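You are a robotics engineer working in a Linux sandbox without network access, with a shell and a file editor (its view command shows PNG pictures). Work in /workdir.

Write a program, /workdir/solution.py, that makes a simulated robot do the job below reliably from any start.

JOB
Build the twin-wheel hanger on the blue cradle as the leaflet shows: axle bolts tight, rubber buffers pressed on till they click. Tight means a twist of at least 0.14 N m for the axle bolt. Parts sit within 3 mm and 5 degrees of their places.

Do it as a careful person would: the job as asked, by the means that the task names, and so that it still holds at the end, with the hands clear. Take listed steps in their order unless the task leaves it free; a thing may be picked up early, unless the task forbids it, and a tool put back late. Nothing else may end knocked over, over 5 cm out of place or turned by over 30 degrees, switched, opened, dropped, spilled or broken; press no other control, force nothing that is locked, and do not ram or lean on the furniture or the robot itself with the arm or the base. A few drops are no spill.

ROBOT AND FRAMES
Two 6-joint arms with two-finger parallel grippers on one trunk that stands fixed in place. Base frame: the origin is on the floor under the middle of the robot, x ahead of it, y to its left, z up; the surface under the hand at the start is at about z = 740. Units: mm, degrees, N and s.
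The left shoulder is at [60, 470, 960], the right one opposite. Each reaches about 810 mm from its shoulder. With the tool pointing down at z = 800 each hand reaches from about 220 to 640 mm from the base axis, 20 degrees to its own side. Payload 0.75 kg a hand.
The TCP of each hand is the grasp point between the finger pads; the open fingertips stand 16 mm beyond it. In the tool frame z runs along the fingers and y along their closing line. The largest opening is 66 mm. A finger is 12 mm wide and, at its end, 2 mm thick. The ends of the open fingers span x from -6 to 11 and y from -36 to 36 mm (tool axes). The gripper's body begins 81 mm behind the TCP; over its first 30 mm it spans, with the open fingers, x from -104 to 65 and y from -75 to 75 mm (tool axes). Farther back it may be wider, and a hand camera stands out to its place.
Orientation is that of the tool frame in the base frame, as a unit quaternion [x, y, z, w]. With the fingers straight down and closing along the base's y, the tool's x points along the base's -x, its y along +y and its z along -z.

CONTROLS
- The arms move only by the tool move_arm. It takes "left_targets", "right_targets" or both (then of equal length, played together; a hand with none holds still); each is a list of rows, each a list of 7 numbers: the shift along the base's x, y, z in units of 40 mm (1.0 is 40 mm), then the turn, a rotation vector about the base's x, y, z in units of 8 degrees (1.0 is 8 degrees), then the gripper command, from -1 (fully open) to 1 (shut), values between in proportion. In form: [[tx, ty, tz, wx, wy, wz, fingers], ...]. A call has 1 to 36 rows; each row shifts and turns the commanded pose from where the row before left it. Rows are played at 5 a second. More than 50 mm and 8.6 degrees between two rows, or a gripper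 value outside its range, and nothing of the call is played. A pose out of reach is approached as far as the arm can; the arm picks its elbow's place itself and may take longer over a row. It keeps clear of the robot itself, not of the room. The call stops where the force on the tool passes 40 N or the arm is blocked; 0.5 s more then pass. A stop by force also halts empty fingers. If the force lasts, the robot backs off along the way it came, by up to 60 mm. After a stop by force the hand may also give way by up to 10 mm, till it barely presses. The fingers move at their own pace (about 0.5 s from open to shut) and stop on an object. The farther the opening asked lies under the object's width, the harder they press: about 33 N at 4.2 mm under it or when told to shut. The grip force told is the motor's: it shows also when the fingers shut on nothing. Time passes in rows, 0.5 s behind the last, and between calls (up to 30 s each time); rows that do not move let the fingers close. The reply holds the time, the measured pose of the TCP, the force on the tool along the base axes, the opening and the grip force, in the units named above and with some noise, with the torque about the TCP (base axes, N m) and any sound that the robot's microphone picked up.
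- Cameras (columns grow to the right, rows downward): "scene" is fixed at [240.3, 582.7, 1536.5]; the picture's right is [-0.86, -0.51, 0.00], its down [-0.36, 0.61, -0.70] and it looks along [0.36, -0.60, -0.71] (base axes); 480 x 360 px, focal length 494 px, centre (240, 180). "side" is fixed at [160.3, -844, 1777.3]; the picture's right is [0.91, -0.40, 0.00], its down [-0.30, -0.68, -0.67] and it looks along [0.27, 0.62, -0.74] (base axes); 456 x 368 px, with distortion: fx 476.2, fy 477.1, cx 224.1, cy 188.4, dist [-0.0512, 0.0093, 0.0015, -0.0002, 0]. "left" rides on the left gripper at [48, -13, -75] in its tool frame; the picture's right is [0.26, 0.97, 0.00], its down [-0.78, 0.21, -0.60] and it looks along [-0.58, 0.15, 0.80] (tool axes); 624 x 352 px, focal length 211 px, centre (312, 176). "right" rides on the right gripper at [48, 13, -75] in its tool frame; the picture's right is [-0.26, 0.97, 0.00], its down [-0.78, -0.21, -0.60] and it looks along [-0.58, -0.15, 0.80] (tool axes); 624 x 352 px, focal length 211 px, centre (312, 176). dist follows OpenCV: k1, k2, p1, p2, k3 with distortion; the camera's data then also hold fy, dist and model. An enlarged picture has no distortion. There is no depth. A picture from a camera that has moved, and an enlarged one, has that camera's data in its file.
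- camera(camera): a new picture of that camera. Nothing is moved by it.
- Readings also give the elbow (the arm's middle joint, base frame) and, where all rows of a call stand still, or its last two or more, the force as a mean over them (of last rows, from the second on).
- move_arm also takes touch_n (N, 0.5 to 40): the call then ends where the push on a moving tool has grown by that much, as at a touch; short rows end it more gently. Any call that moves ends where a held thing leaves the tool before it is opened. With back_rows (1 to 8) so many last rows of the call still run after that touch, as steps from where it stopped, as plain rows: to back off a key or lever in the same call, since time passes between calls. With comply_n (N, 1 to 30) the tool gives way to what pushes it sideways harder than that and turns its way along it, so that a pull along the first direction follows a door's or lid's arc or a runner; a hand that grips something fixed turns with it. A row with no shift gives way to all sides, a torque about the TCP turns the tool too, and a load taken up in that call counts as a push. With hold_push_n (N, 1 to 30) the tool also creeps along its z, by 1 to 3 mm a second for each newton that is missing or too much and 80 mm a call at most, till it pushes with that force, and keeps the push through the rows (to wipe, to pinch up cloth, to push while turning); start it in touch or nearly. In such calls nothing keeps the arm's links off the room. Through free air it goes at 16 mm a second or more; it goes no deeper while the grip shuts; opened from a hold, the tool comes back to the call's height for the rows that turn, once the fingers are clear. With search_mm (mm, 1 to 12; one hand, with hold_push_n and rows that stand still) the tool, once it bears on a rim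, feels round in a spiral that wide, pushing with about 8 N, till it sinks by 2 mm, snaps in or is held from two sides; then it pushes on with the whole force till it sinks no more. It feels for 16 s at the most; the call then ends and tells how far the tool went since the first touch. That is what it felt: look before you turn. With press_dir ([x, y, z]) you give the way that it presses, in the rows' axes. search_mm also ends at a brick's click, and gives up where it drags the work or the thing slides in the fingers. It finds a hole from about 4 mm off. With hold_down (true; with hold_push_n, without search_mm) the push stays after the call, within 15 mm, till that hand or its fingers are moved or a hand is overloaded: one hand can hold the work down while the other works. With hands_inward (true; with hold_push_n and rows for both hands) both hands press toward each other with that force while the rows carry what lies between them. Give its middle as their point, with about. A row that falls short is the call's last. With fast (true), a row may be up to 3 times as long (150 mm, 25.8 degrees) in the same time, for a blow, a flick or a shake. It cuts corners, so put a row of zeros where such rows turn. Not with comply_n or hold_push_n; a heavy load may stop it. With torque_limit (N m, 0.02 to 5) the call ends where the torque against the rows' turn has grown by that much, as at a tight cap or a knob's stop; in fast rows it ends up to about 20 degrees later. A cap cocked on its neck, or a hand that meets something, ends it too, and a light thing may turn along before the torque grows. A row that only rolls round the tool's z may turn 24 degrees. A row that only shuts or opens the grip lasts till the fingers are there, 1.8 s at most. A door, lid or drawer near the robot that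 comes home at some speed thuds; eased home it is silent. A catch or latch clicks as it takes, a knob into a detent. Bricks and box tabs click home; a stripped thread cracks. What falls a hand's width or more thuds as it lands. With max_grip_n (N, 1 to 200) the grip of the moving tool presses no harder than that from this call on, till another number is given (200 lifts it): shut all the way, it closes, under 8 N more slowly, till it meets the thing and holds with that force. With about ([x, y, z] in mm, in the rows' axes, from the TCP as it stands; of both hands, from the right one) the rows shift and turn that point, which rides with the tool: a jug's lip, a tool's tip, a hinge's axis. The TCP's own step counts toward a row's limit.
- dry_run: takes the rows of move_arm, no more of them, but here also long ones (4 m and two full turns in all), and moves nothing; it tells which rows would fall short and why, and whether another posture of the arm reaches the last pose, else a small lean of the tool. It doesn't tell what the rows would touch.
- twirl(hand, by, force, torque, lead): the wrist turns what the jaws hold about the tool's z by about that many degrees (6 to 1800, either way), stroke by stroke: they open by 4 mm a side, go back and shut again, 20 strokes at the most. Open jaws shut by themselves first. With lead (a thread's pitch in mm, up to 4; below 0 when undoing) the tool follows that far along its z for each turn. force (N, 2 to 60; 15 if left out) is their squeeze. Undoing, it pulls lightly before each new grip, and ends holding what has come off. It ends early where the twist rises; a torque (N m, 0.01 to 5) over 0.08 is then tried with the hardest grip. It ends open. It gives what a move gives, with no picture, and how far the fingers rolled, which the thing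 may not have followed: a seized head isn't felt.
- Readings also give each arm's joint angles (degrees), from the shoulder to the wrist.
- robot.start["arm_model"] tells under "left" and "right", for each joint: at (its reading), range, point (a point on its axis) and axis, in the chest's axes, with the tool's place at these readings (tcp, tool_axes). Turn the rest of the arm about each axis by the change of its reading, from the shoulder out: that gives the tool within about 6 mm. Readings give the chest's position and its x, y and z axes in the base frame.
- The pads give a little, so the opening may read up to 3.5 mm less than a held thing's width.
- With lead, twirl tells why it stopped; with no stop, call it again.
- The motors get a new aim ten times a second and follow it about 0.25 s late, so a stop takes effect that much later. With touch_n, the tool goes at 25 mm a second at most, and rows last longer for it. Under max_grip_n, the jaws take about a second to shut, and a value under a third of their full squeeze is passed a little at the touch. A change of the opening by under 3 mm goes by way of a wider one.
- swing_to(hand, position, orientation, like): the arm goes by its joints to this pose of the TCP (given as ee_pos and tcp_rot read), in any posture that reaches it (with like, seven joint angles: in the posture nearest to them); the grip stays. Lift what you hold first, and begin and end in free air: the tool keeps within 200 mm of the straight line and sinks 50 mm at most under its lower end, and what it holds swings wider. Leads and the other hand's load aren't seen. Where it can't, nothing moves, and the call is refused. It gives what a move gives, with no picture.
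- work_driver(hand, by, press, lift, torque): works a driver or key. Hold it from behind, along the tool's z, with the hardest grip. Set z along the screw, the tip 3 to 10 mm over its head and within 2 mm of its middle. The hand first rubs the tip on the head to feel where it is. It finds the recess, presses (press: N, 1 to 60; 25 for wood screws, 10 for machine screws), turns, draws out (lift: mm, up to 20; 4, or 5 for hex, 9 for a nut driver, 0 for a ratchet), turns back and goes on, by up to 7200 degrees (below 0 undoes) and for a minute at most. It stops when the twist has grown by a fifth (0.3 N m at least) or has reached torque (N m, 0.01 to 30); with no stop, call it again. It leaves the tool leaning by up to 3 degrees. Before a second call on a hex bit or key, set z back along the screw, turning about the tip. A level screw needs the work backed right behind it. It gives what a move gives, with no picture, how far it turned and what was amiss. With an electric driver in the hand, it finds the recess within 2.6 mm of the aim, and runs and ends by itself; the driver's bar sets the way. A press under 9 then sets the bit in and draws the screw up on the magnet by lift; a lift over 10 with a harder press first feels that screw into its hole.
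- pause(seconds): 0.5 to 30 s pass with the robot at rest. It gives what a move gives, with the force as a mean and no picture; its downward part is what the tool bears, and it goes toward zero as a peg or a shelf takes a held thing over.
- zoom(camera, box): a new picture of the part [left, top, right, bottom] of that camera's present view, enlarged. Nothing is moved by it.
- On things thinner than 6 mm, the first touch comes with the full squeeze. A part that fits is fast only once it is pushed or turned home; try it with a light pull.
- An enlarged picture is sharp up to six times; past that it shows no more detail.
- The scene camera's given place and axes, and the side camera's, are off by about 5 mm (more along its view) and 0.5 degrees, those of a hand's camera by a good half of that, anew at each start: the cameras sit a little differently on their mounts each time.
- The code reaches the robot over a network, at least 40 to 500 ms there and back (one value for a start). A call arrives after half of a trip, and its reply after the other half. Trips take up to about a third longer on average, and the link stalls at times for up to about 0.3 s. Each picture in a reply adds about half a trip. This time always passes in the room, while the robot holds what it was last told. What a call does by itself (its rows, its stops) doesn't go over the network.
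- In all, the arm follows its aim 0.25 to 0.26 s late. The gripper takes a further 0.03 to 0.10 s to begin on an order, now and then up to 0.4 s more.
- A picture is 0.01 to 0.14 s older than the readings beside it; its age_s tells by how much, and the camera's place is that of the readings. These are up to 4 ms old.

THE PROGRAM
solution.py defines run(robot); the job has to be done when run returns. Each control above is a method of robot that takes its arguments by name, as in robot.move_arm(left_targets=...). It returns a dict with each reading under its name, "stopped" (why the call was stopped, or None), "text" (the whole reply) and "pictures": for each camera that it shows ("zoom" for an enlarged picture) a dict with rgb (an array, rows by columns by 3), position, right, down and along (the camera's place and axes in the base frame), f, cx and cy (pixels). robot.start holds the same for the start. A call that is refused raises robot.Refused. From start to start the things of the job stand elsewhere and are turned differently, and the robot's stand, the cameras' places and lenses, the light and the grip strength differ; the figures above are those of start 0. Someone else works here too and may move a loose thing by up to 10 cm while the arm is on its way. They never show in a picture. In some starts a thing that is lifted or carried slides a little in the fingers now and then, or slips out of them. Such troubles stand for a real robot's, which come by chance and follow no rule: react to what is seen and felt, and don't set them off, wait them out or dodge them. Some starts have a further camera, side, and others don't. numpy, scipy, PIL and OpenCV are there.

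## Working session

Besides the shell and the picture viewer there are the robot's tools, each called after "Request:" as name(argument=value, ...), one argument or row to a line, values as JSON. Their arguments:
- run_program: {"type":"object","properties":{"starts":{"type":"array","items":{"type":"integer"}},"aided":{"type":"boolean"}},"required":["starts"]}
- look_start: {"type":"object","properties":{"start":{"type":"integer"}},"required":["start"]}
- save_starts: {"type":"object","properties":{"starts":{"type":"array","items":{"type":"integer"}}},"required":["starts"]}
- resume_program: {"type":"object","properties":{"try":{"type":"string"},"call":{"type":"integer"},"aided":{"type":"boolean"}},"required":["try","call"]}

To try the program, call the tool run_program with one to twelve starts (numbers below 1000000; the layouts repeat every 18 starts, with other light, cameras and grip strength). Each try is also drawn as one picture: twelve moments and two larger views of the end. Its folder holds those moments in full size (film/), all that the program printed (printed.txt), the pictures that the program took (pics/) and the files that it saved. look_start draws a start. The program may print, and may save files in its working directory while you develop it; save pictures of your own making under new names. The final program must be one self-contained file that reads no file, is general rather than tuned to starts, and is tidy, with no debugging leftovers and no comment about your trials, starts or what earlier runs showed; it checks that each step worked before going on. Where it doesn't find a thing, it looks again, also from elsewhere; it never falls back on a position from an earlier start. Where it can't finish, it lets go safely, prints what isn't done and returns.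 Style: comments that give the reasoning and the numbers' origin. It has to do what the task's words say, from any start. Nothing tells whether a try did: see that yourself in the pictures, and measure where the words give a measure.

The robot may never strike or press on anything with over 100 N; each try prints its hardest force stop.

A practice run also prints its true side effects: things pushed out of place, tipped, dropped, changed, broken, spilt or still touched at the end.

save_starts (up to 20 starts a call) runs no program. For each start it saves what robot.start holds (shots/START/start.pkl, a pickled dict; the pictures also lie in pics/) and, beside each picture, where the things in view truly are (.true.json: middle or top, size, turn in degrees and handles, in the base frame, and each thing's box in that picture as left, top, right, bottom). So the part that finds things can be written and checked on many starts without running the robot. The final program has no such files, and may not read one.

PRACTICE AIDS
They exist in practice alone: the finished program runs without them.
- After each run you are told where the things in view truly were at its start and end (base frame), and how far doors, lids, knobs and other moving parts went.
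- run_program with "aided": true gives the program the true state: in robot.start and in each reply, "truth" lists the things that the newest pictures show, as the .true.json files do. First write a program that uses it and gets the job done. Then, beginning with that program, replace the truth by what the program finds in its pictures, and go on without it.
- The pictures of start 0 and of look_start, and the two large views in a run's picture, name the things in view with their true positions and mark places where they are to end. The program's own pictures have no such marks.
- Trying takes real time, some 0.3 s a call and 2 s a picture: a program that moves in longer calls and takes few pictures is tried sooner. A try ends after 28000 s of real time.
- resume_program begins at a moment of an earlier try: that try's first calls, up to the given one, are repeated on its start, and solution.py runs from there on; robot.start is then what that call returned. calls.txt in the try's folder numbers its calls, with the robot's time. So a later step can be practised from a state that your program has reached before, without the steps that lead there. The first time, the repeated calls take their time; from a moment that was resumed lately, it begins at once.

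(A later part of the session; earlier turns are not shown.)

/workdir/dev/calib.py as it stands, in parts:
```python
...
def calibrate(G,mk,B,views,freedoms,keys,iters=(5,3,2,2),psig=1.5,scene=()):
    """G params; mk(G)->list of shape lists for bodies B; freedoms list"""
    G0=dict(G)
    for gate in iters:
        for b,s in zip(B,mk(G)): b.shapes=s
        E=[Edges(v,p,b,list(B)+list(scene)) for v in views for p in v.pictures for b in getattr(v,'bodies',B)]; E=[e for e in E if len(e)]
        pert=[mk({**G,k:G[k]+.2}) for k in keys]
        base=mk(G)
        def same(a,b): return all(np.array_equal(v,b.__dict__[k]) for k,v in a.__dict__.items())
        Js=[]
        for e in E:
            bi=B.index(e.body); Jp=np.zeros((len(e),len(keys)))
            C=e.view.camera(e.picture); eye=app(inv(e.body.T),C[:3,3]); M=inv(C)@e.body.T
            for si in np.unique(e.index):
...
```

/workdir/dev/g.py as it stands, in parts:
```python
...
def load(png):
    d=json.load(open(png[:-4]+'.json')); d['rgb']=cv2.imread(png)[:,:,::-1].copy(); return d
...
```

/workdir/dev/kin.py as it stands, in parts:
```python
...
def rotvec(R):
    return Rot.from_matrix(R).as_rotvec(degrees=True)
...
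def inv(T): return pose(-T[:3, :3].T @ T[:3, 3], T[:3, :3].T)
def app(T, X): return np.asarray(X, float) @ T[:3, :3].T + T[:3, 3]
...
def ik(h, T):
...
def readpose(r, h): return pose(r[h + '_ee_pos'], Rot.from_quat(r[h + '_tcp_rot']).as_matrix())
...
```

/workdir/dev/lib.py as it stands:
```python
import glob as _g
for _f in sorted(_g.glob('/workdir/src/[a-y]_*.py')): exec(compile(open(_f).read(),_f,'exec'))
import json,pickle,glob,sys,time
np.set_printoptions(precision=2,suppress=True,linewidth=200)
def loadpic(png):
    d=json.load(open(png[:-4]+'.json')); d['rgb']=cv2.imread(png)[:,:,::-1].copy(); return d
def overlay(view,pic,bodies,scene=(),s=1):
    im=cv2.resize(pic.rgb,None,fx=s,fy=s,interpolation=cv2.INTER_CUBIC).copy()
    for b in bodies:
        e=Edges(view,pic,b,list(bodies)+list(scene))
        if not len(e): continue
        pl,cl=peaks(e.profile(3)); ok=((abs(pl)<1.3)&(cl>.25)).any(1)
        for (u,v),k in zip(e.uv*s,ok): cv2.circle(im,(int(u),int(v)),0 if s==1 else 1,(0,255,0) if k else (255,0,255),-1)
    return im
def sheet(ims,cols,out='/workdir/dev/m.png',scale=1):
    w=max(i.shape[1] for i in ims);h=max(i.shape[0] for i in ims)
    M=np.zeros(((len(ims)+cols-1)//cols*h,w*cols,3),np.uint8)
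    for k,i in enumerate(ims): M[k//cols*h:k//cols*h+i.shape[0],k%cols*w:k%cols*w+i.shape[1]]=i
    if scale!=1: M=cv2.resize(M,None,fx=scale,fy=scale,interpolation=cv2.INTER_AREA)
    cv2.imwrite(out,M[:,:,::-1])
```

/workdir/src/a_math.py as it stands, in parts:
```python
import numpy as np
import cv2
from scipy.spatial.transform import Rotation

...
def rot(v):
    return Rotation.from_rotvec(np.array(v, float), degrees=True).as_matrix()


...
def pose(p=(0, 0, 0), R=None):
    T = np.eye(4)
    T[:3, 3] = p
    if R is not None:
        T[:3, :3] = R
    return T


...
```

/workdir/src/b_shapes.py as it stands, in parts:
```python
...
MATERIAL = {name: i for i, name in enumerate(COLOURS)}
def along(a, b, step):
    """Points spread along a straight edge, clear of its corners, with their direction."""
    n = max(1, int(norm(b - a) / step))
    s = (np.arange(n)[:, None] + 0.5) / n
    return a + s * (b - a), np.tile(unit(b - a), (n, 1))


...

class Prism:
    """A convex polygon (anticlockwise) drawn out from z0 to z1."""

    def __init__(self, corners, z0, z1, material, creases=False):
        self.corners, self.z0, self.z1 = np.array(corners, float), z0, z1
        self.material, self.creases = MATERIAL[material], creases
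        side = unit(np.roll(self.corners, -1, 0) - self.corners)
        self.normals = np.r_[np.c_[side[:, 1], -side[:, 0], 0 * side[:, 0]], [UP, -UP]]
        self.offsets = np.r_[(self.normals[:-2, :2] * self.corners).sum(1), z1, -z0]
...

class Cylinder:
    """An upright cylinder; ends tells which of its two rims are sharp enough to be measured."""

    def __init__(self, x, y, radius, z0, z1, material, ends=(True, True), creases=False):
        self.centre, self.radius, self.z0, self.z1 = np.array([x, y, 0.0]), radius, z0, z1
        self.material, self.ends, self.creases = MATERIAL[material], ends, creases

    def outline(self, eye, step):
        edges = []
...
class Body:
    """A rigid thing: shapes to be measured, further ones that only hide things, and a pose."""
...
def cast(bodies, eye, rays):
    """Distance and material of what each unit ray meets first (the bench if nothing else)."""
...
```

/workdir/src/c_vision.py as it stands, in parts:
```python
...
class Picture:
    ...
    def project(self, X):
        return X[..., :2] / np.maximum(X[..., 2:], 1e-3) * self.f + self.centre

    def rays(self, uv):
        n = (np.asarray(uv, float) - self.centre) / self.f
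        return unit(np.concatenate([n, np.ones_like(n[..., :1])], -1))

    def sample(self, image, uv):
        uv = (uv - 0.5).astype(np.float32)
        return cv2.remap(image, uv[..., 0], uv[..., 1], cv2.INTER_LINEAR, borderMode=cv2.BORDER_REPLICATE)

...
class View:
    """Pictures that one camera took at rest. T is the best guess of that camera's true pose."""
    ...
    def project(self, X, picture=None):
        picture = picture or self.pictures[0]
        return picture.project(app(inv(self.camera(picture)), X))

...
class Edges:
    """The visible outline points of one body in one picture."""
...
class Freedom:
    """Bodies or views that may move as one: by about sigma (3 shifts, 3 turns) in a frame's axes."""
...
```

View /workdir/dev/m.png

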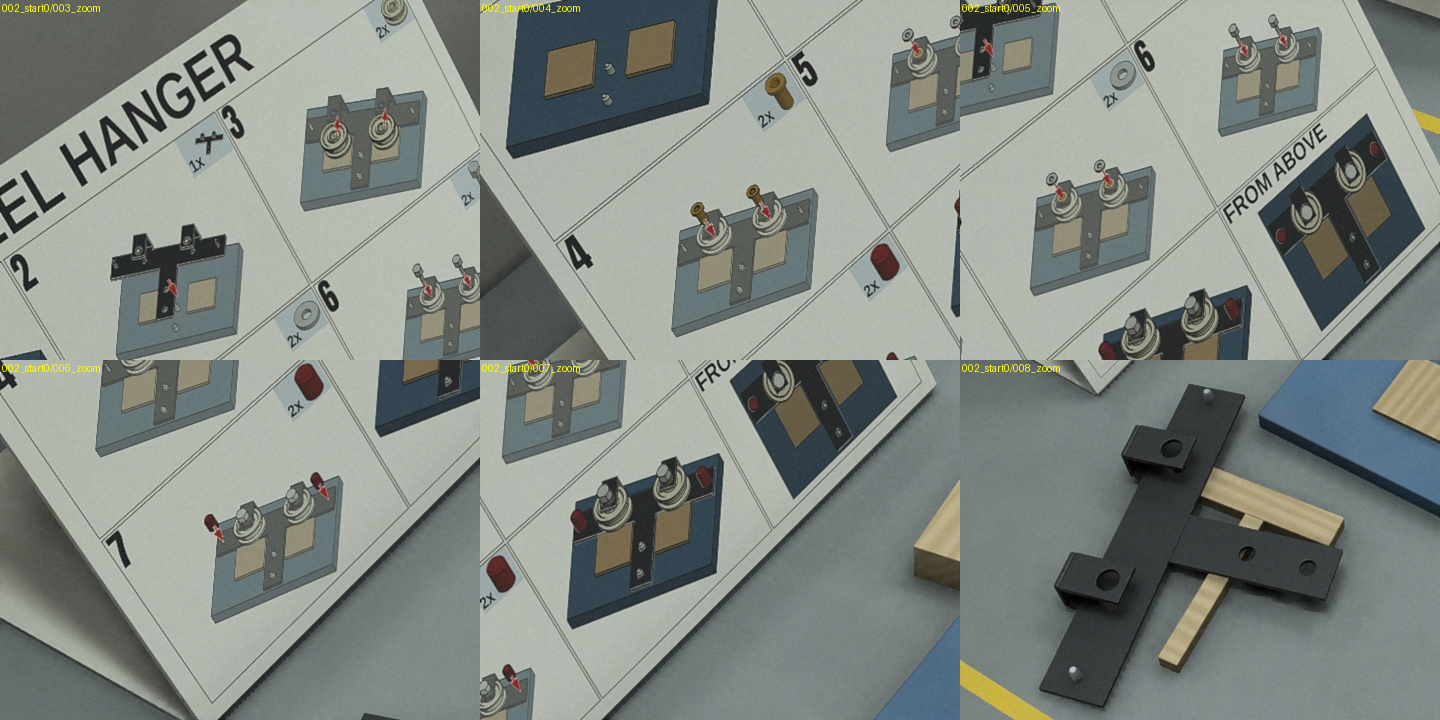

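View /workdir/dev/m2.png

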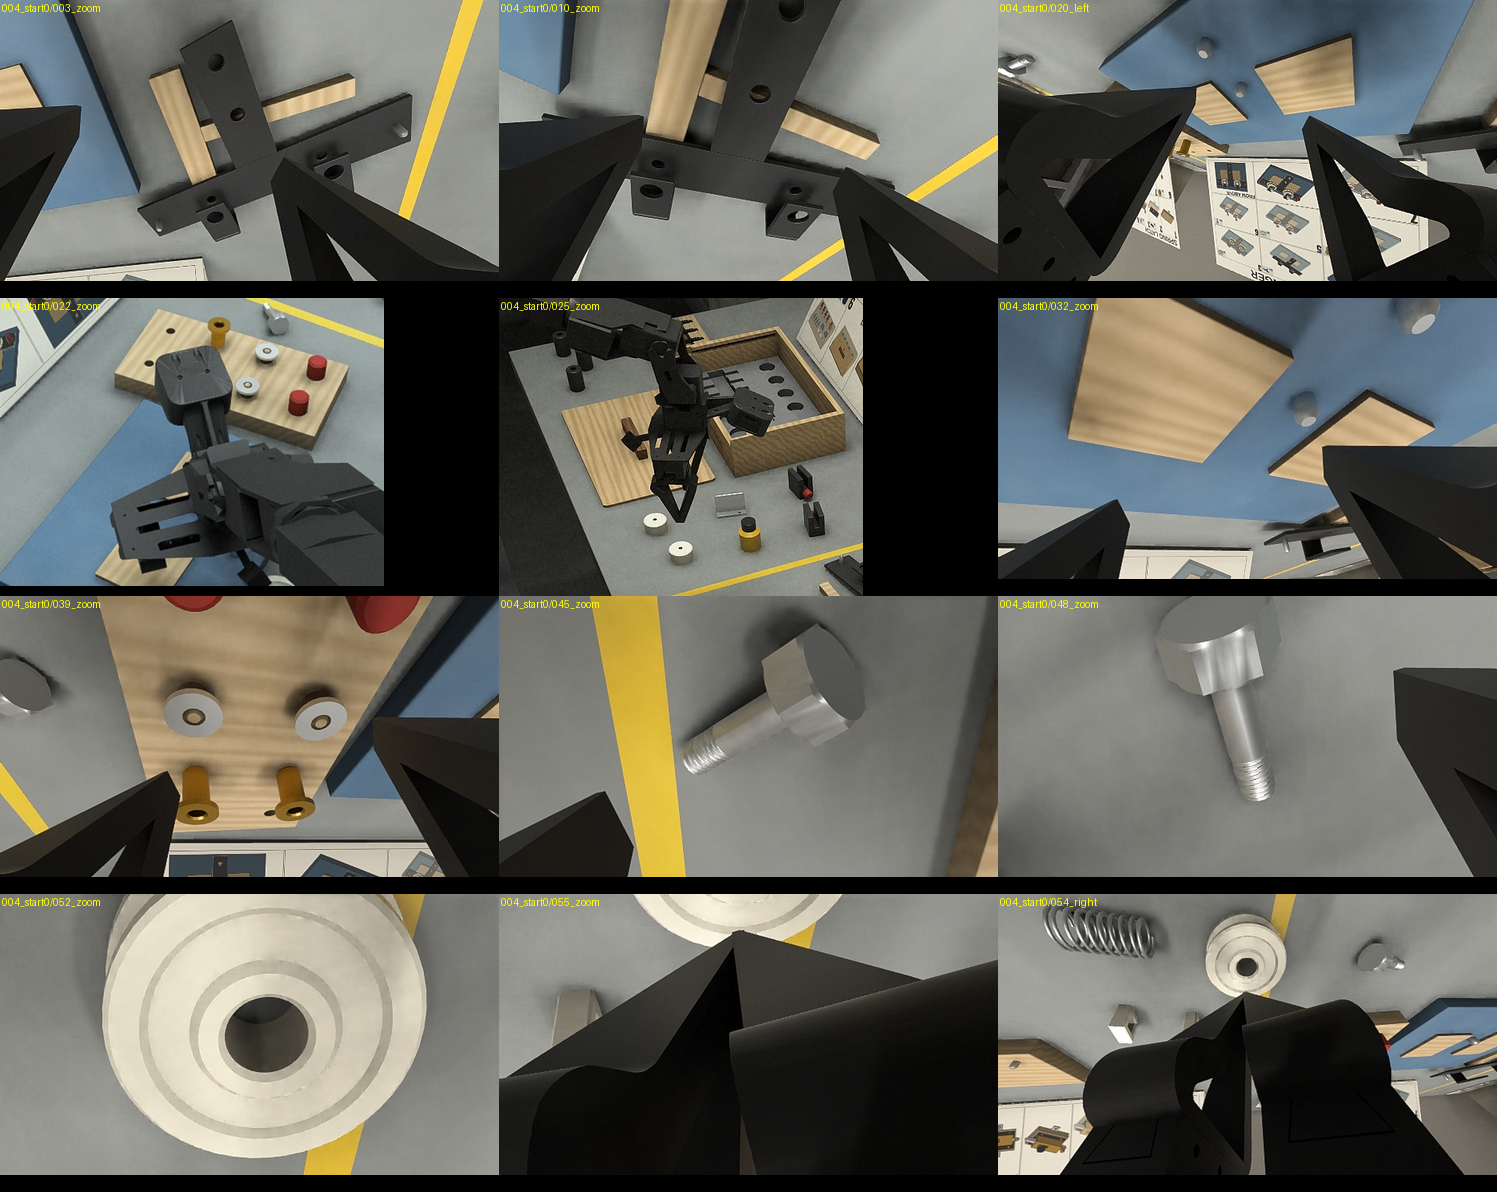

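```bash
cd /workdir/dev; cat > an6.py <<'E'
from lib import *
ims=[]
for d in ('007_start0','007_start18'):
  log=pickle.load(open(f'../runs/{d}/log.pkl','rb'))
  for h in ('left','right'):
    P=[l for l in log if l['kind']=='pic' and l['h']==h]
    print(d,h,len(P),[(l['zoom'],l['r'][h+'_gripper_width']) for l in P[18:]])
    if d=='007_start0' and h=='left' or d=='007_start18' and h=='right':
        for l in P[18:26]:
            ims.append((255*(l['p']['rgb']/255.)**.6).astype(np.uint8))
sheet([ims[i] for i in (0,2,4,1,3,5,8,10,12,9,11,13)],3,scale=.9)
E
python3 an6.py
```

```text
007_start0 left 30 [(False, 65.9), (True, 65.9), (False, 46.0), (True, 46.0), (False, 23.1), (True, 23.1), (False, 0.0), (True, 0.0), (False, 0.0), (False, 0.0), (False, 0.0), (False, 0.0)]
007_start0 right 30 [(False, 65.9), (True, 65.9), (False, 46.0), (True, 46.0), (False, 23.1), (True, 23.1), (False, 0.0), (True, 0.0), (False, 0.0), (False, 0.0), (False, 0.0), (False, 0.0)]
007_start18 left 30 [(False, 66.0), (True, 66.0), (False, 46.1), (True, 46.1), (False, 23.0), (True, 23.0), (False, 0.0), (True, 0.0), (False, 0.0), (False, 0.0), (False, 0.0), (False, 0.0)]
007_start18 right 30 [(False, 66.0), (True, 66.0), (False, 46.1), (True, 46.1), (False, 23.0), (True, 23.0), (False, 0.0), (True, 0.0), (False, 0.0), (False, 0.0), (False, 0.0), (False, 0.0)]
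```

View /workdir/dev/m.png

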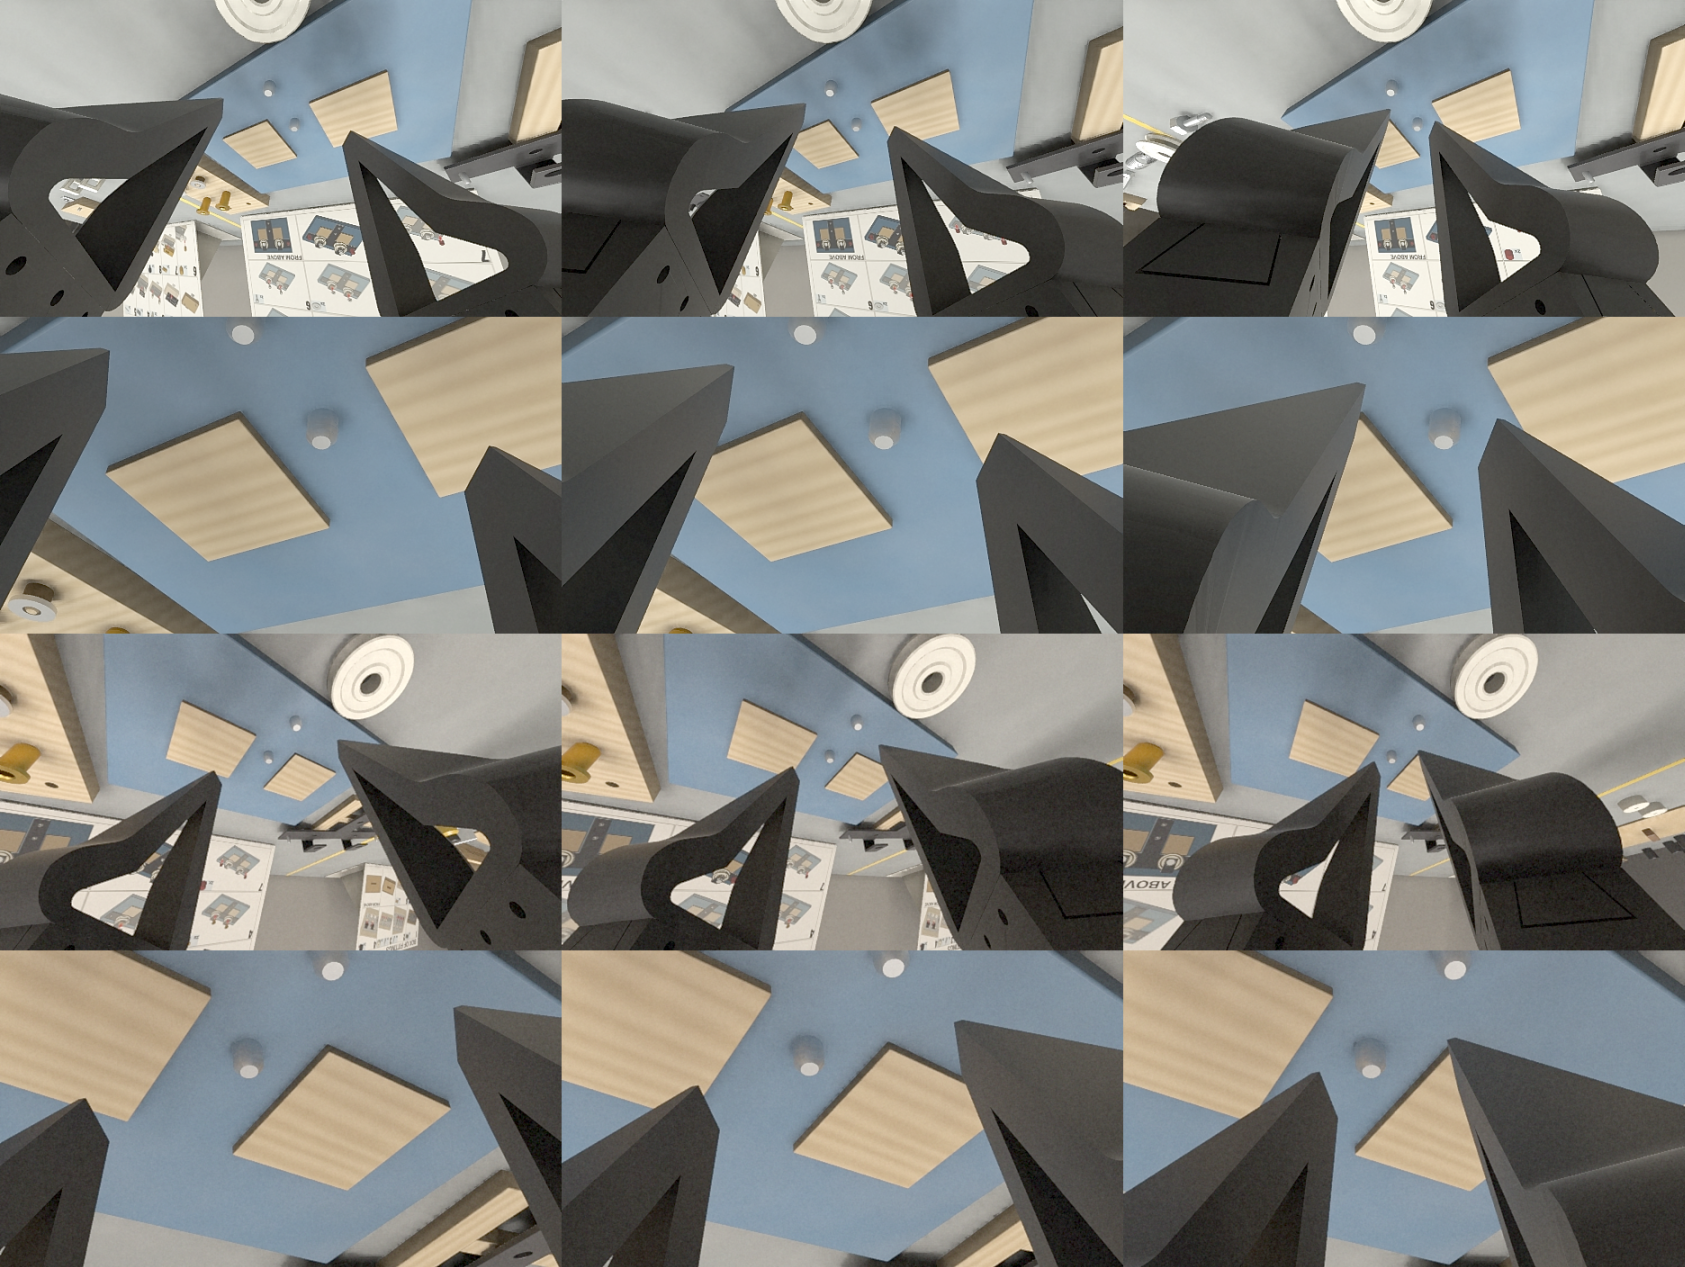

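```bash
cd /workdir/dev; cat > an7.py <<'E'
from lib import *
import kin
ims=[]
for d in ('007_start0','007_start18','007_start36'):
  log=pickle.load(open(f'../runs/{d}/log.pkl','rb'))
  for h in ('left','right'):
    P=[l for l in log if l['kind']=='pic' and l['h']==h]
    l=P[18]; p=Picture(l['p']); C=inv(kin.readpose(l['r'],h))@p.read
    print(d,h,C[:3,3],rotvec(C[:3,:3]),p.f,p.centre)
    s=1 if h=='left' else -1
    zs=np.arange(25,-75,-.25); xs=np.arange(-35,35,.25); Z,X=np.meshgrid(zs,xs,indexing='ij')
    uv=p.project(app(inv(C),np.stack([X,0*X+s*33,Z],-1)))
    im=(255*(p.sample(p.rgb,uv)/255.)**.5).astype(np.uint8)
    for z in range(-70,21,10): cv2.line(im,(0,int((25-z)*4)),(279,int((25-z)*4)),(255,0,0) if z==0 else (0,255,0),1)
    for x in range(-30,31,10): cv2.line(im,(int((x+35)*4),0),(int((x+35)*4),399),(255,0,0) if x==0 else (0,255,0),1)
    ims.append(im)
sheet(ims,6)
E
python3 an7.py
```

```text
007_start0 left [ 48.25 -12.95 -74.47] [-31.27 -23.95  72.4 ] 211.2 [312. 176.]
007_start0 right [ 48.39  11.65 -73.82] [-25.75 -33.43 100.75] 211.2 [312. 176.]
007_start18 left [ 48.53 -12.77 -74.27] [-31.12 -23.98  72.47] 211.2 [312. 176.]
007_start18 right [ 47.85  13.37 -73.87] [-25.78 -33.44 100.83] 211.2 [312. 176.]
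007_start36 left [ 48.33 -13.08 -74.45] [-31.28 -23.98  72.4 ] 211.2 [312. 176.]
007_start36 right [ 48.78  13.45 -74.47] [-25.52 -33.37 100.77] 211.2 [312. 176.]
```

View /workdir/dev/m.png

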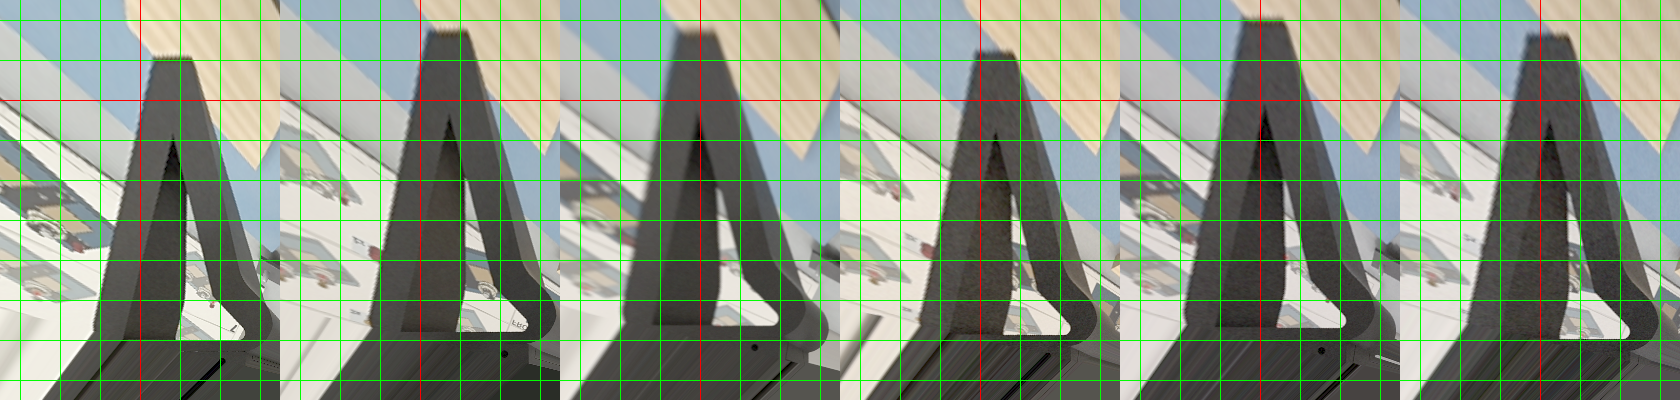

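```bash
cd /workdir/dev; python3 - <<'E'
import re
s=open('../src/b_shapes.py').read()
a=s.index('class Prism:'); b=s.index('class Cylinder:')
new='''class Hull:
    """The convex solid round some corners. With creases, edges between two seen faces count too."""

    def __init__(self, corners, material, creases=False):
        self.corners, self.material, self.creases = np.array(corners, float), MATERIAL[material], creases
        hull = ConvexHull(self.corners)
        planes, face = np.unique(hull.equations.round(5) + 0.0, axis=0, return_inverse=True)
        self.normals, self.offsets, face = planes[:, :3], -planes[:, 3], face.ravel()
        self.edges = []
        for i, triangle in enumerate(hull.simplices):
            for k, j in enumerate(hull.neighbors[i]):
                if face[i] < face[j]:
                    a, b = self.corners[np.delete(triangle, k)]
                    forward = np.cross(b - a, self.corners[triangle[k]] - a) @ self.normals[face[i]] > 0
                    self.edges.append((*((a, b) if forward else (b, a)), face[i], face[j]))

    def outline(self, eye, step):
        """Edges run anticlockwise round the faces that are turned to the eye."""
        front = self.normals @ eye > self.offsets
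        return [along(*((a, b) if front[f] else (b, a)), step) for a, b, f, g in self.edges
                if front[f] != front[g] or (self.creases and front[f])]

    def hit(self, eye, rays):
        slope = rays @ self.normals.T
        t = (self.offsets - self.normals @ eye) / np.where(abs(slope) < 1e-9, 1e-9, slope)
        enter = np.where(slope < 0, t, -np.inf).max(1)
        leave = np.where(slope >= 0, t, np.inf).min(1)
        return np.where((enter < leave) & (enter > 0), enter, np.inf)


def box(x0, x1, y0, y1, z0, z1, material, creases=False):
    return Hull(list(product((x0, x1), (y0, y1), (z0, z1))), material, creases)


'''
open('../src/b_shapes.py','w').write(s[:a]+new+s[b:])
s=open('../src/a_math.py').read()
s=s.replace("import numpy as np\nimport cv2\nfrom scipy.spatial.transform import Rotation","from itertools import product\n\nimport cv2\nimport numpy as np\nfrom scipy.spatial import ConvexHull\nfrom scipy.spatial.transform import Rotation")
open('../src/a_math.py','w').write(s)
s=open('calib.py').read()
s=s.replace("Edges(v,p,b,list(B)+list(scene))","Edges(v,p,b,list(getattr(v,'bodies',B))+list(scene))").replace("for k,v in a.__dict__.items())","for k,v in a.__dict__.items() if k!='edges')")
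open('calib.py','w').write(s)
E
cat > fing.py <<'E'
from lib import *
from calib import calibrate
import kin
G=dict(zt=16,xa=-1.6,xb=8.4,t=2,sa=.2,sb=.2,so=.42,sb2=.2,sa2=.2)
def fing(G,s):
    g=type('g',(),G); L=56
    pts=[(g.xa,0,g.zt),(g.xb,0,g.zt),(g.xa,s*g.t,g.zt),(g.xb,s*g.t,g.zt),(g.xa-g.sa*L,0,g.zt-L),(g.xb+g.sb*L,0,g.zt-L),(g.xa-g.sa*L,s*(g.t+g.so*L),g.zt-L),(g.xb+g.sb*L,s*(g.t+g.so*L),g.zt-L)]
    return [Hull(pts,'black')]
G=dict(zt=16,xa=-1.6,xb=8.4,t=2,a=11,b=11,o=22)
def fing(G,s):
    g=type('g',(),G); L=56
    pts=[(g.xa,0,g.zt),(g.xb,0,g.zt),(g.xa,s*g.t,g.zt),(g.xb,s*g.t,g.zt),(g.xa-g.a,0,g.zt-L),(g.xb+g.b,0,g.zt-L),(g.xa-g.a,s*(g.t+g.o),g.zt-L),(g.xb+g.b,s*(g.t+g.o),g.zt-L)]
    return [Hull(pts,'black')]
W=[66,46.1,23.05]
B=[Body('f',fing(G,s),[box(-40,40,*sorted((-s*1,s*60)),-60,-36,'black')][:0],T=pose([0,s*w/2,0])) for w in W for s in(1,-1)]
def mk(G): return [fing(G,s) for w in W for s in(1,-1)]
M={}
for s in range(18):
    st=pickle.load(open(f'../shots/{s}/start.pkl','rb'))
    for h in('left','right'):
        p=Picture(st['pictures'][h]); C=inv(kin.readpose(st,h))@p.read; M.setdefault(h,[]).append(np.r_[C[:3,3],rotvec(C[:3,:3]),p.f])
for h in M: print(h,np.mean(M[h],0),np.std(M[h],0))
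NOM={h:pose(np.mean(M[h],0)[:3],rot(np.mean(M[h],0)[3:6])) for h in M}
def block(p,v):
    # keep only the distal 45 mm
    pass
groups=[]
for d in ('007_start0','007_start18','007_start36'):
  log=pickle.load(open(f'../runs/{d}/log.pkl','rb'))
  for h in ('left','right'):
    P=[l for l in log if l['kind']=='pic' and l['h']==h][18:24]; g=[]
    for k in range(3):
        v=View(Picture(P[2*k]['p']),NOM[h].copy()); z=Picture(P[2*k+1]['p']); z.read=v.read; v.pictures.append(z); v.bodies=B[2*k:2*k+2]; g.append(v)
    groups.append((h,g))
for s in range(1,18):
    st=pickle.load(open(f'../shots/{s}/start.pkl','rb'))
    for h in('left','right'):
        v=View(Picture(st['pictures'][h]),NOM[h].copy()); v.bodies=B[:2]; groups.append((h,[v]))
for h,g in groups:
    f=Freedom(g[0],[3,3,3,.3,.3,.3]); r=fit(g[0],g[0].bodies,[f])
    for v in g[1:]: v.T=g[0].T.copy()
F=[]
for h,g in groups:
    f=Freedom(g,[2.5,2.5,2.5,.3,.3,.3]); f.moved=np.r_[g[0].p-NOM[h][:3,3],rotvec(g[0].T[:3,:3]@NOM[h][:3,:3].T)]; F.append(f)
calibrate(G,mk,B,[v for h,g in groups for v in g],F,list(G),(6,4,3,2,1.5,1.5),psig=3)
A=np.array([f.moved for f in F]); print(A[:8]); print(A.mean(0),A.std(0))
sheet([overlay(v,p,v.bodies) for h,g in groups[:1] for p_ in(0,1) for v in g for p in v.pictures[p_:p_+1]],3,scale=.9)
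E
python3 fing.py
```

```text
left [ 48.25 -12.78 -74.48 -31.12 -23.98  72.39 211.2 ] [0.39 0.17 0.24 0.06 0.06 0.05 0.  ]
right [ 47.97  12.86 -73.82 -25.7  -33.39 100.81 211.2 ] [0.62 0.61 0.15 0.06 0.07 0.07 0.  ]
rms 0.981 0.67
rms 0.711 0.69
rms 0.558 0.69
rms 0.421 0.67
rms 0.329 0.66
rms 0.309 0.65
zt=15.85(0.40) xa=-1.71(0.39) xb=7.97(0.39) t=1.67(0.05) a=11.14(0.07) b=11.42(0.06) o=23.85(0.07)
[[-2.91 -1.42  0.67  0.25 -0.15  0.14]
 [-4.63 -1.52 -0.76  0.14  0.28  0.24]
 [ 4.1  -0.1  -2.67  0.1   0.4  -0.13]
 [ 1.42  2.57 -0.49  0.02 -0.06  0.03]
 [ 0.8   1.43 -1.25 -0.12 -0.18 -0.14]
 [ 0.35 -1.1   0.84 -0.16  0.22  0.21]
 [ 1.49 -0.04 -6.52 -0.09 -0.06  0.3 ]
 [-1.49 -2.43 -1.94 -0.14  0.04  0.02]]
[ 0.01 -0.2  -0.   -0.01  0.    0.04] [2.07 1.61 2.51 0.15 0.16 0.17]
```

View /workdir/dev/m.png

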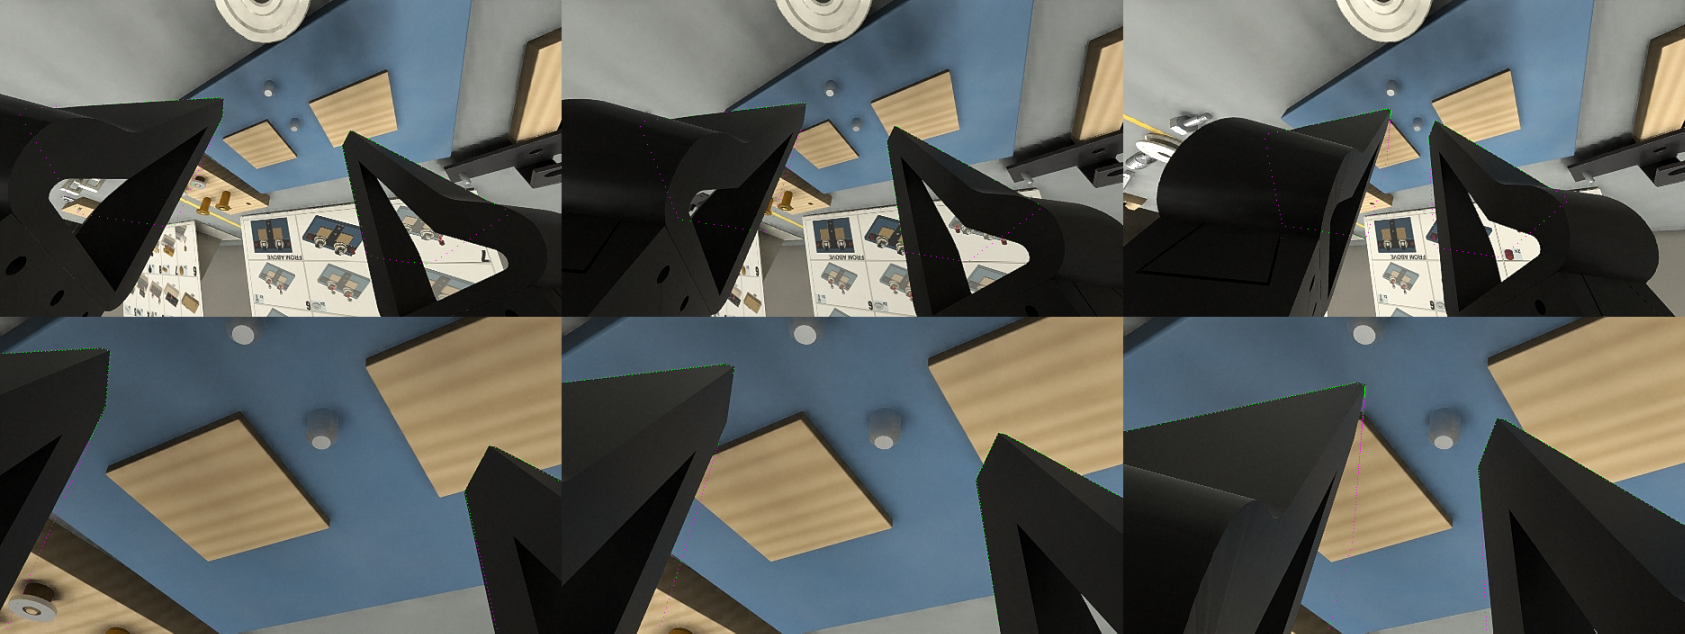

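```bash
cd /workdir/dev; python3 - <<'E'
s=open('fing.py').read()
a=s.index("G=dict(zt=16,xa=-1.6,xb=8.4,t=2,sa"); b=s.index("W=[66")
s=s[:a]+'''G=dict(zt=16,xa=-1.6,xb=8.4,t=2,a=11,b=11,o=24,i=4,y0=0)
def fing(G,s):
    g=type('g',(),G); L=56
    pts=[(x,s*y,g.zt) for x in(g.xa,g.xb) for y in(g.y0,g.t)]+[(x,s*y,g.zt-L) for x in(g.xa-g.a,g.xb+g.b) for y in(g.i,g.t+g.o)]
    return [Hull(pts,'black')]
'''+s[b:]
s=s.replace("(6,4,3,2,1.5,1.5)","(6,6,4,4,3,2,1.5,1.5)")
open('fing.py','w').write(s)
E
python3 fing.py
```

```text
left [ 48.25 -12.78 -74.48 -31.12 -23.98  72.39 211.2 ] [0.39 0.17 0.24 0.06 0.06 0.05 0.  ]
right [ 47.97  12.86 -73.82 -25.7  -33.39 100.81 211.2 ] [0.62 0.61 0.15 0.06 0.07 0.07 0.  ]
rms 0.797 0.74
rms 0.742 0.79
rms 0.538 0.8
rms 0.503 0.81
rms 0.423 0.81
rms 0.345 0.8
rms 0.289 0.8
rms 0.286 0.8
zt=16.75(0.40) xa=-2.21(0.39) xb=7.64(0.39) t=1.79(0.05) a=17.77(0.08) b=11.80(0.06) o=22.73(0.07) i=4.69(0.03) y0=0.15(0.01)
[[-2.8  -1.18  0.47  0.48 -0.17  0.21]
 [-4.55 -1.7  -0.8  -0.01  0.24  0.19]
 [ 3.9   0.04 -2.67  0.25  0.54 -0.11]
 [ 1.37  2.31 -0.64 -0.21  0.02 -0.03]
 [ 0.68  1.6  -1.2   0.03 -0.11 -0.1 ]
 [ 0.24 -1.24  0.85 -0.3   0.3   0.17]
 [-1.09 -1.83  1.27  0.15 -0.26 -0.33]
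 [-1.38 -2.02 -2.27 -0.1   0.02  0.1 ]]
[ 0.03 -0.24 -0.02  0.01 -0.01  0.02] [1.96 1.71 2.06 0.17 0.17 0.19]
```

```bash
cd /workdir/dev; cat >> fing.py <<'E'
pickle.dump([(h,g[0].T) for h,g in groups],open('mounts.pkl','wb'))
def fullfinger(s):
    def H(rings): return Hull([(x,s*y,z) for z,x0,x1,y0,y1 in rings for x in(x0,x1) for y in(y0,y1)],'black')
    return [H([(16.5,-2.2,7.7,.1,1.8),(-58,-25.8,23.3,6.2,31.8)]),H([(-42,-20,21,5,28),(-47,-20,27,5,32),(-53,-20,30,5,34),(-60,-20,30,5,36),(-80,-20,30,5,45)])]
ims=[]
for h,g in groups[:2]+groups[2:3]:
    for v,w in zip(g,W):
        p=v.pictures[0]; uv=np.stack(np.meshgrid(np.arange(624)+.5,np.arange(352)+.5),-1).reshape(-1,2)
        d,_=cast([Body('f',fullfinger(s),T=pose([0,s*w/2,0])) for s in(1,-1)],v.p,p.rays(uv)@v.T[:3,:3].T)
        m=np.isfinite(d).reshape(352,624).astype(np.uint8); im=(255*(p.rgb/255.)**.6).astype(np.uint8); im[cv2.dilate(m,np.ones((3,3)))>m]=(255,0,0); ims.append(im)
sheet(ims,3,scale=.7)
E
python3 fing.py >/dev/null
```

```text
(no output)
```

View /workdir/dev/m.png

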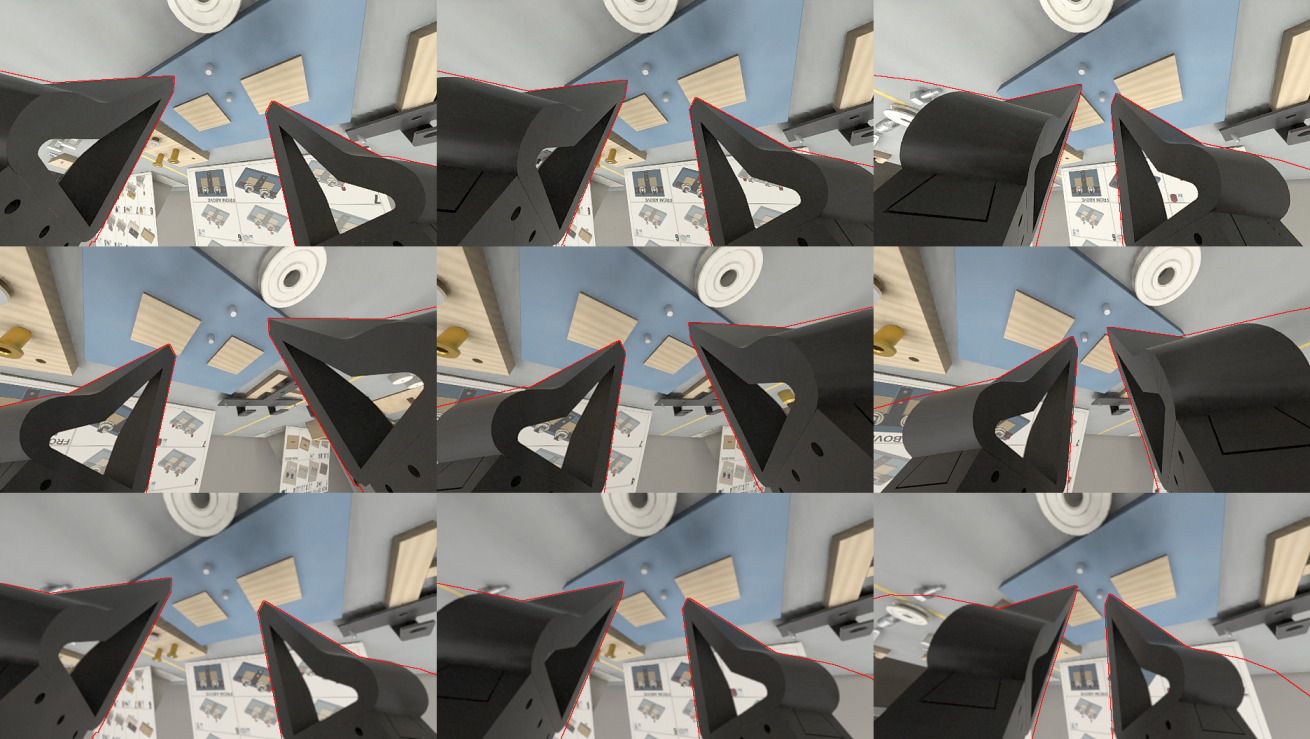

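```bash
cd /workdir/dev; cat > err1.py <<'E'
from lib import *
from calib import calibrate
import kin
def fullfinger(s):
    def H(rings): return Hull([(x,s*y,z) for z,x0,x1,y0,y1 in rings for x in(x0,x1) for y in(y0,y1)],'black')
    return [H([(16.5,-2.2,7.7,.1,1.8),(-58,-25.8,23.3,6.2,31.8)]),H([(-42,-20,21,5,26),(-47,-20,27,5,28),(-53,-20,30,5,29),(-80,-20,30,5,38)])]
def fmask(p,C,w):
    uv=np.stack(np.meshgrid(np.arange(156)*4+2.,np.arange(88)*4+2.),-1).reshape(-1,2)
    d,_=cast([Body('f',fullfinger(s),T=pose([0,s*w/2,0])) for s in(1,-1)],C[:3,3],p.rays(uv)@C[:3,:3].T)
    return cv2.dilate(cv2.resize(np.isfinite(d).reshape(88,156).astype(np.uint8),(624,352),interpolation=0),np.ones((7,7)))
MT=pickle.load(open('mounts.pkl','rb'))
NOM={'left':pose([48.25,-12.78,-74.48],rot([-31.12,-23.98,72.39])),'right':pose([47.97,12.86,-73.82],rot([-25.7,-33.39,100.81]))}
G=dict(cx0=-90,cx1=89,cy=122,cz=13,px0=-39.7,px1=21,py0=21.5,py1=79.4,pz=4.2,pin1=-25,pin2=-67.2,pinr=5,pinz=5,pint=3.3,pinh=9.4)
def mk(G):
    g=type('g',(),G)
    cr=[box(g.cx0,g.cx1,-g.cy,g.cy,-g.cz,0,'blue'),box(g.px0,g.px1,g.py0,g.py1,0,g.pz,'wood'),box(g.px0,g.px1,-g.py1,-g.py0,0,g.pz,'wood')]
    for x in(g.pin1,g.pin2): cr+=[Cylinder(x,0,g.pinr,0,g.pinz,'steel',(True,False)),Cylinder(x,0,g.pint,g.pinh-.1,g.pinh,'steel',(False,True))]
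    return [cr]
if __name__=='__main__':
  out=[];V=[];k=0
  B=[Body('cradle',mk(G)[0],T=pose([537,0,752]))]
  for d in ('007_start0','007_start18','007_start36'):
    log=pickle.load(open(f'../runs/{d}/log.pkl','rb'))
    for h in ('left','right'):
        C=MT[k][1]; k+=1
        for i,l in enumerate([l for l in log if l['kind']=='pic' and l['h']==h and l['cam']==h and not l['zoom']]):
            p=Picture(l['p']); Tr=p.read@inv(NOM[h]); p.blocked=fmask(p,C,l['r'][h+'_gripper_width'])
            v=View(p,Tr@C); f=Freedom(v,[8,8,8,3,3,3],pose(Tr[:3,3])); r=fit(v,B,[f])[B[0]]
            v.d=dict(d=d,h=h,i=i,Tr=Tr,C=C,r=r,spread=f.spread,u=l['u'],rep=l['r'])
            if r[0]>.55 and r[1]>60: V.append(v)
            else: print('bad',d,h,i,r)
  F=[Freedom(v,[8,8,8,3,3,3]) for v in V[::3]]
  calibrate(G,mk,B,V[::3],F,[k for k in G if k not in('cx0','cy')],(3,2,2,1.5))
  for v in V:
    f=Freedom(v,[8,8,8,3,3,3],pose(v.d['Tr'][:3,3])); v.d['r']=fit(v,B,[f],coarse=False)[B[0]]; v.d['spread']=f.spread; v.d['Tt']=v.T@inv(v.d['C']); out.append(v.d)
  pickle.dump(out,open('err.pkl','wb'))
  for o in out[:24]: print(o['i'],kin.ik(o['h'],o['Tr']).round(0),o['Tt'][:3,3]-o['Tr'][:3,3],rotvec(o['Tt'][:3,:3]@o['Tr'][:3,:3].T),np.round(o['r'],2),o['spread'][[0,2,3]])
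E
python3 err1.py
```

```text
bad 007_start0 left 14 (1.0, 36)
bad 007_start0 left 22 (0.8076923076923077, 52)
bad 007_start0 left 23 (0.7777777777777778, 54)
bad 007_start0 left 24 (0.7857142857142857, 56)
bad 007_start0 left 25 (0.8148148148148148, 54)
bad 007_start0 right 14 (1.0, 47)
bad 007_start0 right 22 (0.9347826086956522, 46)
bad 007_start0 right 23 (0.9361702127659575, 47)
bad 007_start0 right 24 (0.9375, 48)
bad 007_start0 right 25 (0.9615384615384616, 52)
bad 007_start18 left 14 (1.0, 48)
bad 007_start18 right 14 (1.0, 54)
bad 007_start18 right 22 (0.9661016949152542, 59)
bad 007_start18 right 23 (0.9661016949152542, 59)
bad 007_start36 left 14 (1.0, 39)
bad 007_start36 left 22 (0.7636363636363637, 55)
bad 007_start36 left 23 (0.7857142857142857, 56)
bad 007_start36 left 24 (0.7966101694915254, 59)
bad 007_start36 left 25 (0.7931034482758621, 58)
bad 007_start36 right 14 (1.0, 54)
bad 007_start36 right 22 (0.95, 60)
bad 007_start36 right 23 (0.9666666666666667, 60)
rms 0.366 0.95
rms 0.295 0.95
rms 0.294 0.95
rms 0.254 0.95
cx1=87.86(0.20) cz=16.97(0.17) px0=-40.02(0.08) px1=21.02(0.11) py0=21.49(0.05) py1=79.79(0.06) pz=3.60(0.09) pin1=-24.93(0.11) pin2=-67.53(0.11) pinr=3.84(0.09) pinz=5.03(1.50) pint=3.58(0.07) pinh=8.14(0.14)
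0 [-28.  37.  80. -25.  60.  86.] [-3.02  2.2  -5.88] [0.24 1.13 1.85] [  0.96 193.  ] [1.08 1.01 0.19]
1 [-33.  50.  54.   1.  75. -20.] [-3.77  2.87 -7.84] [-0.18  0.26  2.19] [ 0.92 88.  ] [1.57 1.38 0.43]
2 [-46.  41.  71.   5.  54. -16.] [-3.98  1.96 -6.84] [0.41 0.31 2.26] [  0.96 195.  ] [0.42 0.61 0.29]
3 [-28.  45.  68. -14.  43.  28.] [-2.74  1.63 -7.96] [-0.52  1.25  1.95] [  0.99 135.  ] [0.92 0.63 0.22]
4 [-39.  32.  97. -40.  32.  69.] [-4.12  0.83 -6.92] [0.11 1.19 1.78] [  0.96 224.  ] [0.39 0.74 0.16]
5 [-38.  37.  78.  23.  42. -46.] [-0.75  4.02 -7.53] [-0.63  0.65  1.85] [ 1. 67.] [1.9  3.09 0.89]
6 [-25.  42.  74. -27.  50.  64.] [-2.87  1.8  -5.97] [-0.01  1.52  1.79] [  0.99 147.  ] [1.18 0.6  0.19]
7 [-39.  54.  42.  -7.  74.  32.] [-2.51  2.39 -7.24] [0.19 0.97 1.84] [  1. 206.] [0.8  0.46 0.2 ]
8 [-49.  48.  71.  52.  52. -90.] [-1.55  3.29 -5.6 ] [-0.76 -0.15  2.22] [ 0.97 93.  ] [0.93 0.94 0.29]
9 [-39.  34.  87.  -6.  54.  40.] [-4.85  3.7  -4.65] [0.69 0.46 2.15] [  0.96 211.  ] [0.73 1.3  0.23]
10 [-41.  34.  85. -18.  51.  56.] [-4.4   1.87 -6.06] [0.52 0.83 1.98] [  0.95 203.  ] [0.55 0.99 0.19]
11 [-41.  36.  75. -17.  66.  81.] [-3.2   3.6  -4.67] [0.46 1.06 1.83] [  1. 107.] [0.65 1.2  0.35]
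12 [-49.  40.  82.  53.  47. -92.] [-0.02  3.73 -7.25] [-0.83 -0.45  2.1 ] [ 1. 77.] [1.35 1.55 0.36]
13 [-39.  48.  61. -26.  41.  43.] [-2.67  1.21 -6.7 ] [-0.02  1.86  1.7 ] [  0.98 200.  ] [0.53 0.53 0.2 ]
15 [-42.  48.  64. -16.  65.  75.] [-3.77  2.89 -5.06] [0.67 0.87 2.05] [ 1. 85.] [0.43 0.89 0.28]
16 [-49.  59.  40.  17.  78. -76.] [-3.51  1.87 -5.29] [0.41 0.52 2.44] [  0.93 153.  ] [0.34 0.35 0.25]
17 [-37.  34.  85.   3.  54. -18.] [-3.66  2.68 -3.98] [0.64 0.85 2.39] [ 0.92 87.  ] [1.22 2.51 0.95]
18 [-48.  46.  64.   0.  52.  -1.] [-3.69  2.17 -6.77] [0.34 0.68 2.16] [  0.97 248.  ] [0.33 0.39 0.16]
19 [-48.  46.  64.   0.  52.  -0.] [-3.68  2.22 -6.72] [0.32 0.7  2.13] [  0.96 226.  ] [0.34 0.43 0.17]
20 [-48.  46.  64.   0.  52.  -0.] [-3.63  2.33 -6.61] [0.28 0.73 2.14] [  0.96 200.  ] [0.35 0.45 0.19]
21 [-48.  46.  64.   0.  52.  -0.] [-3.77  2.81 -6.72] [-0.07  0.59  2.05] [  0.94 149.  ] [0.49 0.5  0.37]
0 [  34.   31.  101.   72.   35. -104.] [ 0.36 -3.01  1.6 ] [ 1.52 -0.93  0.01] [  0.96 212.  ] [0.61 0.89 0.19]
1 [ 40.  33.  79.   1.  66. -11.] [-6.29 -3.37 -3.09] [1.71 1.39 1.19] [  0.97 224.  ] [0.89 1.37 0.24]
2 [44. 54. 45.  3. 58. -8.] [-3.06 -3.46 -2.7 ] [1.14 1.12 1.34] [  0.98 212.  ] [0.5  0.27 0.16]
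```

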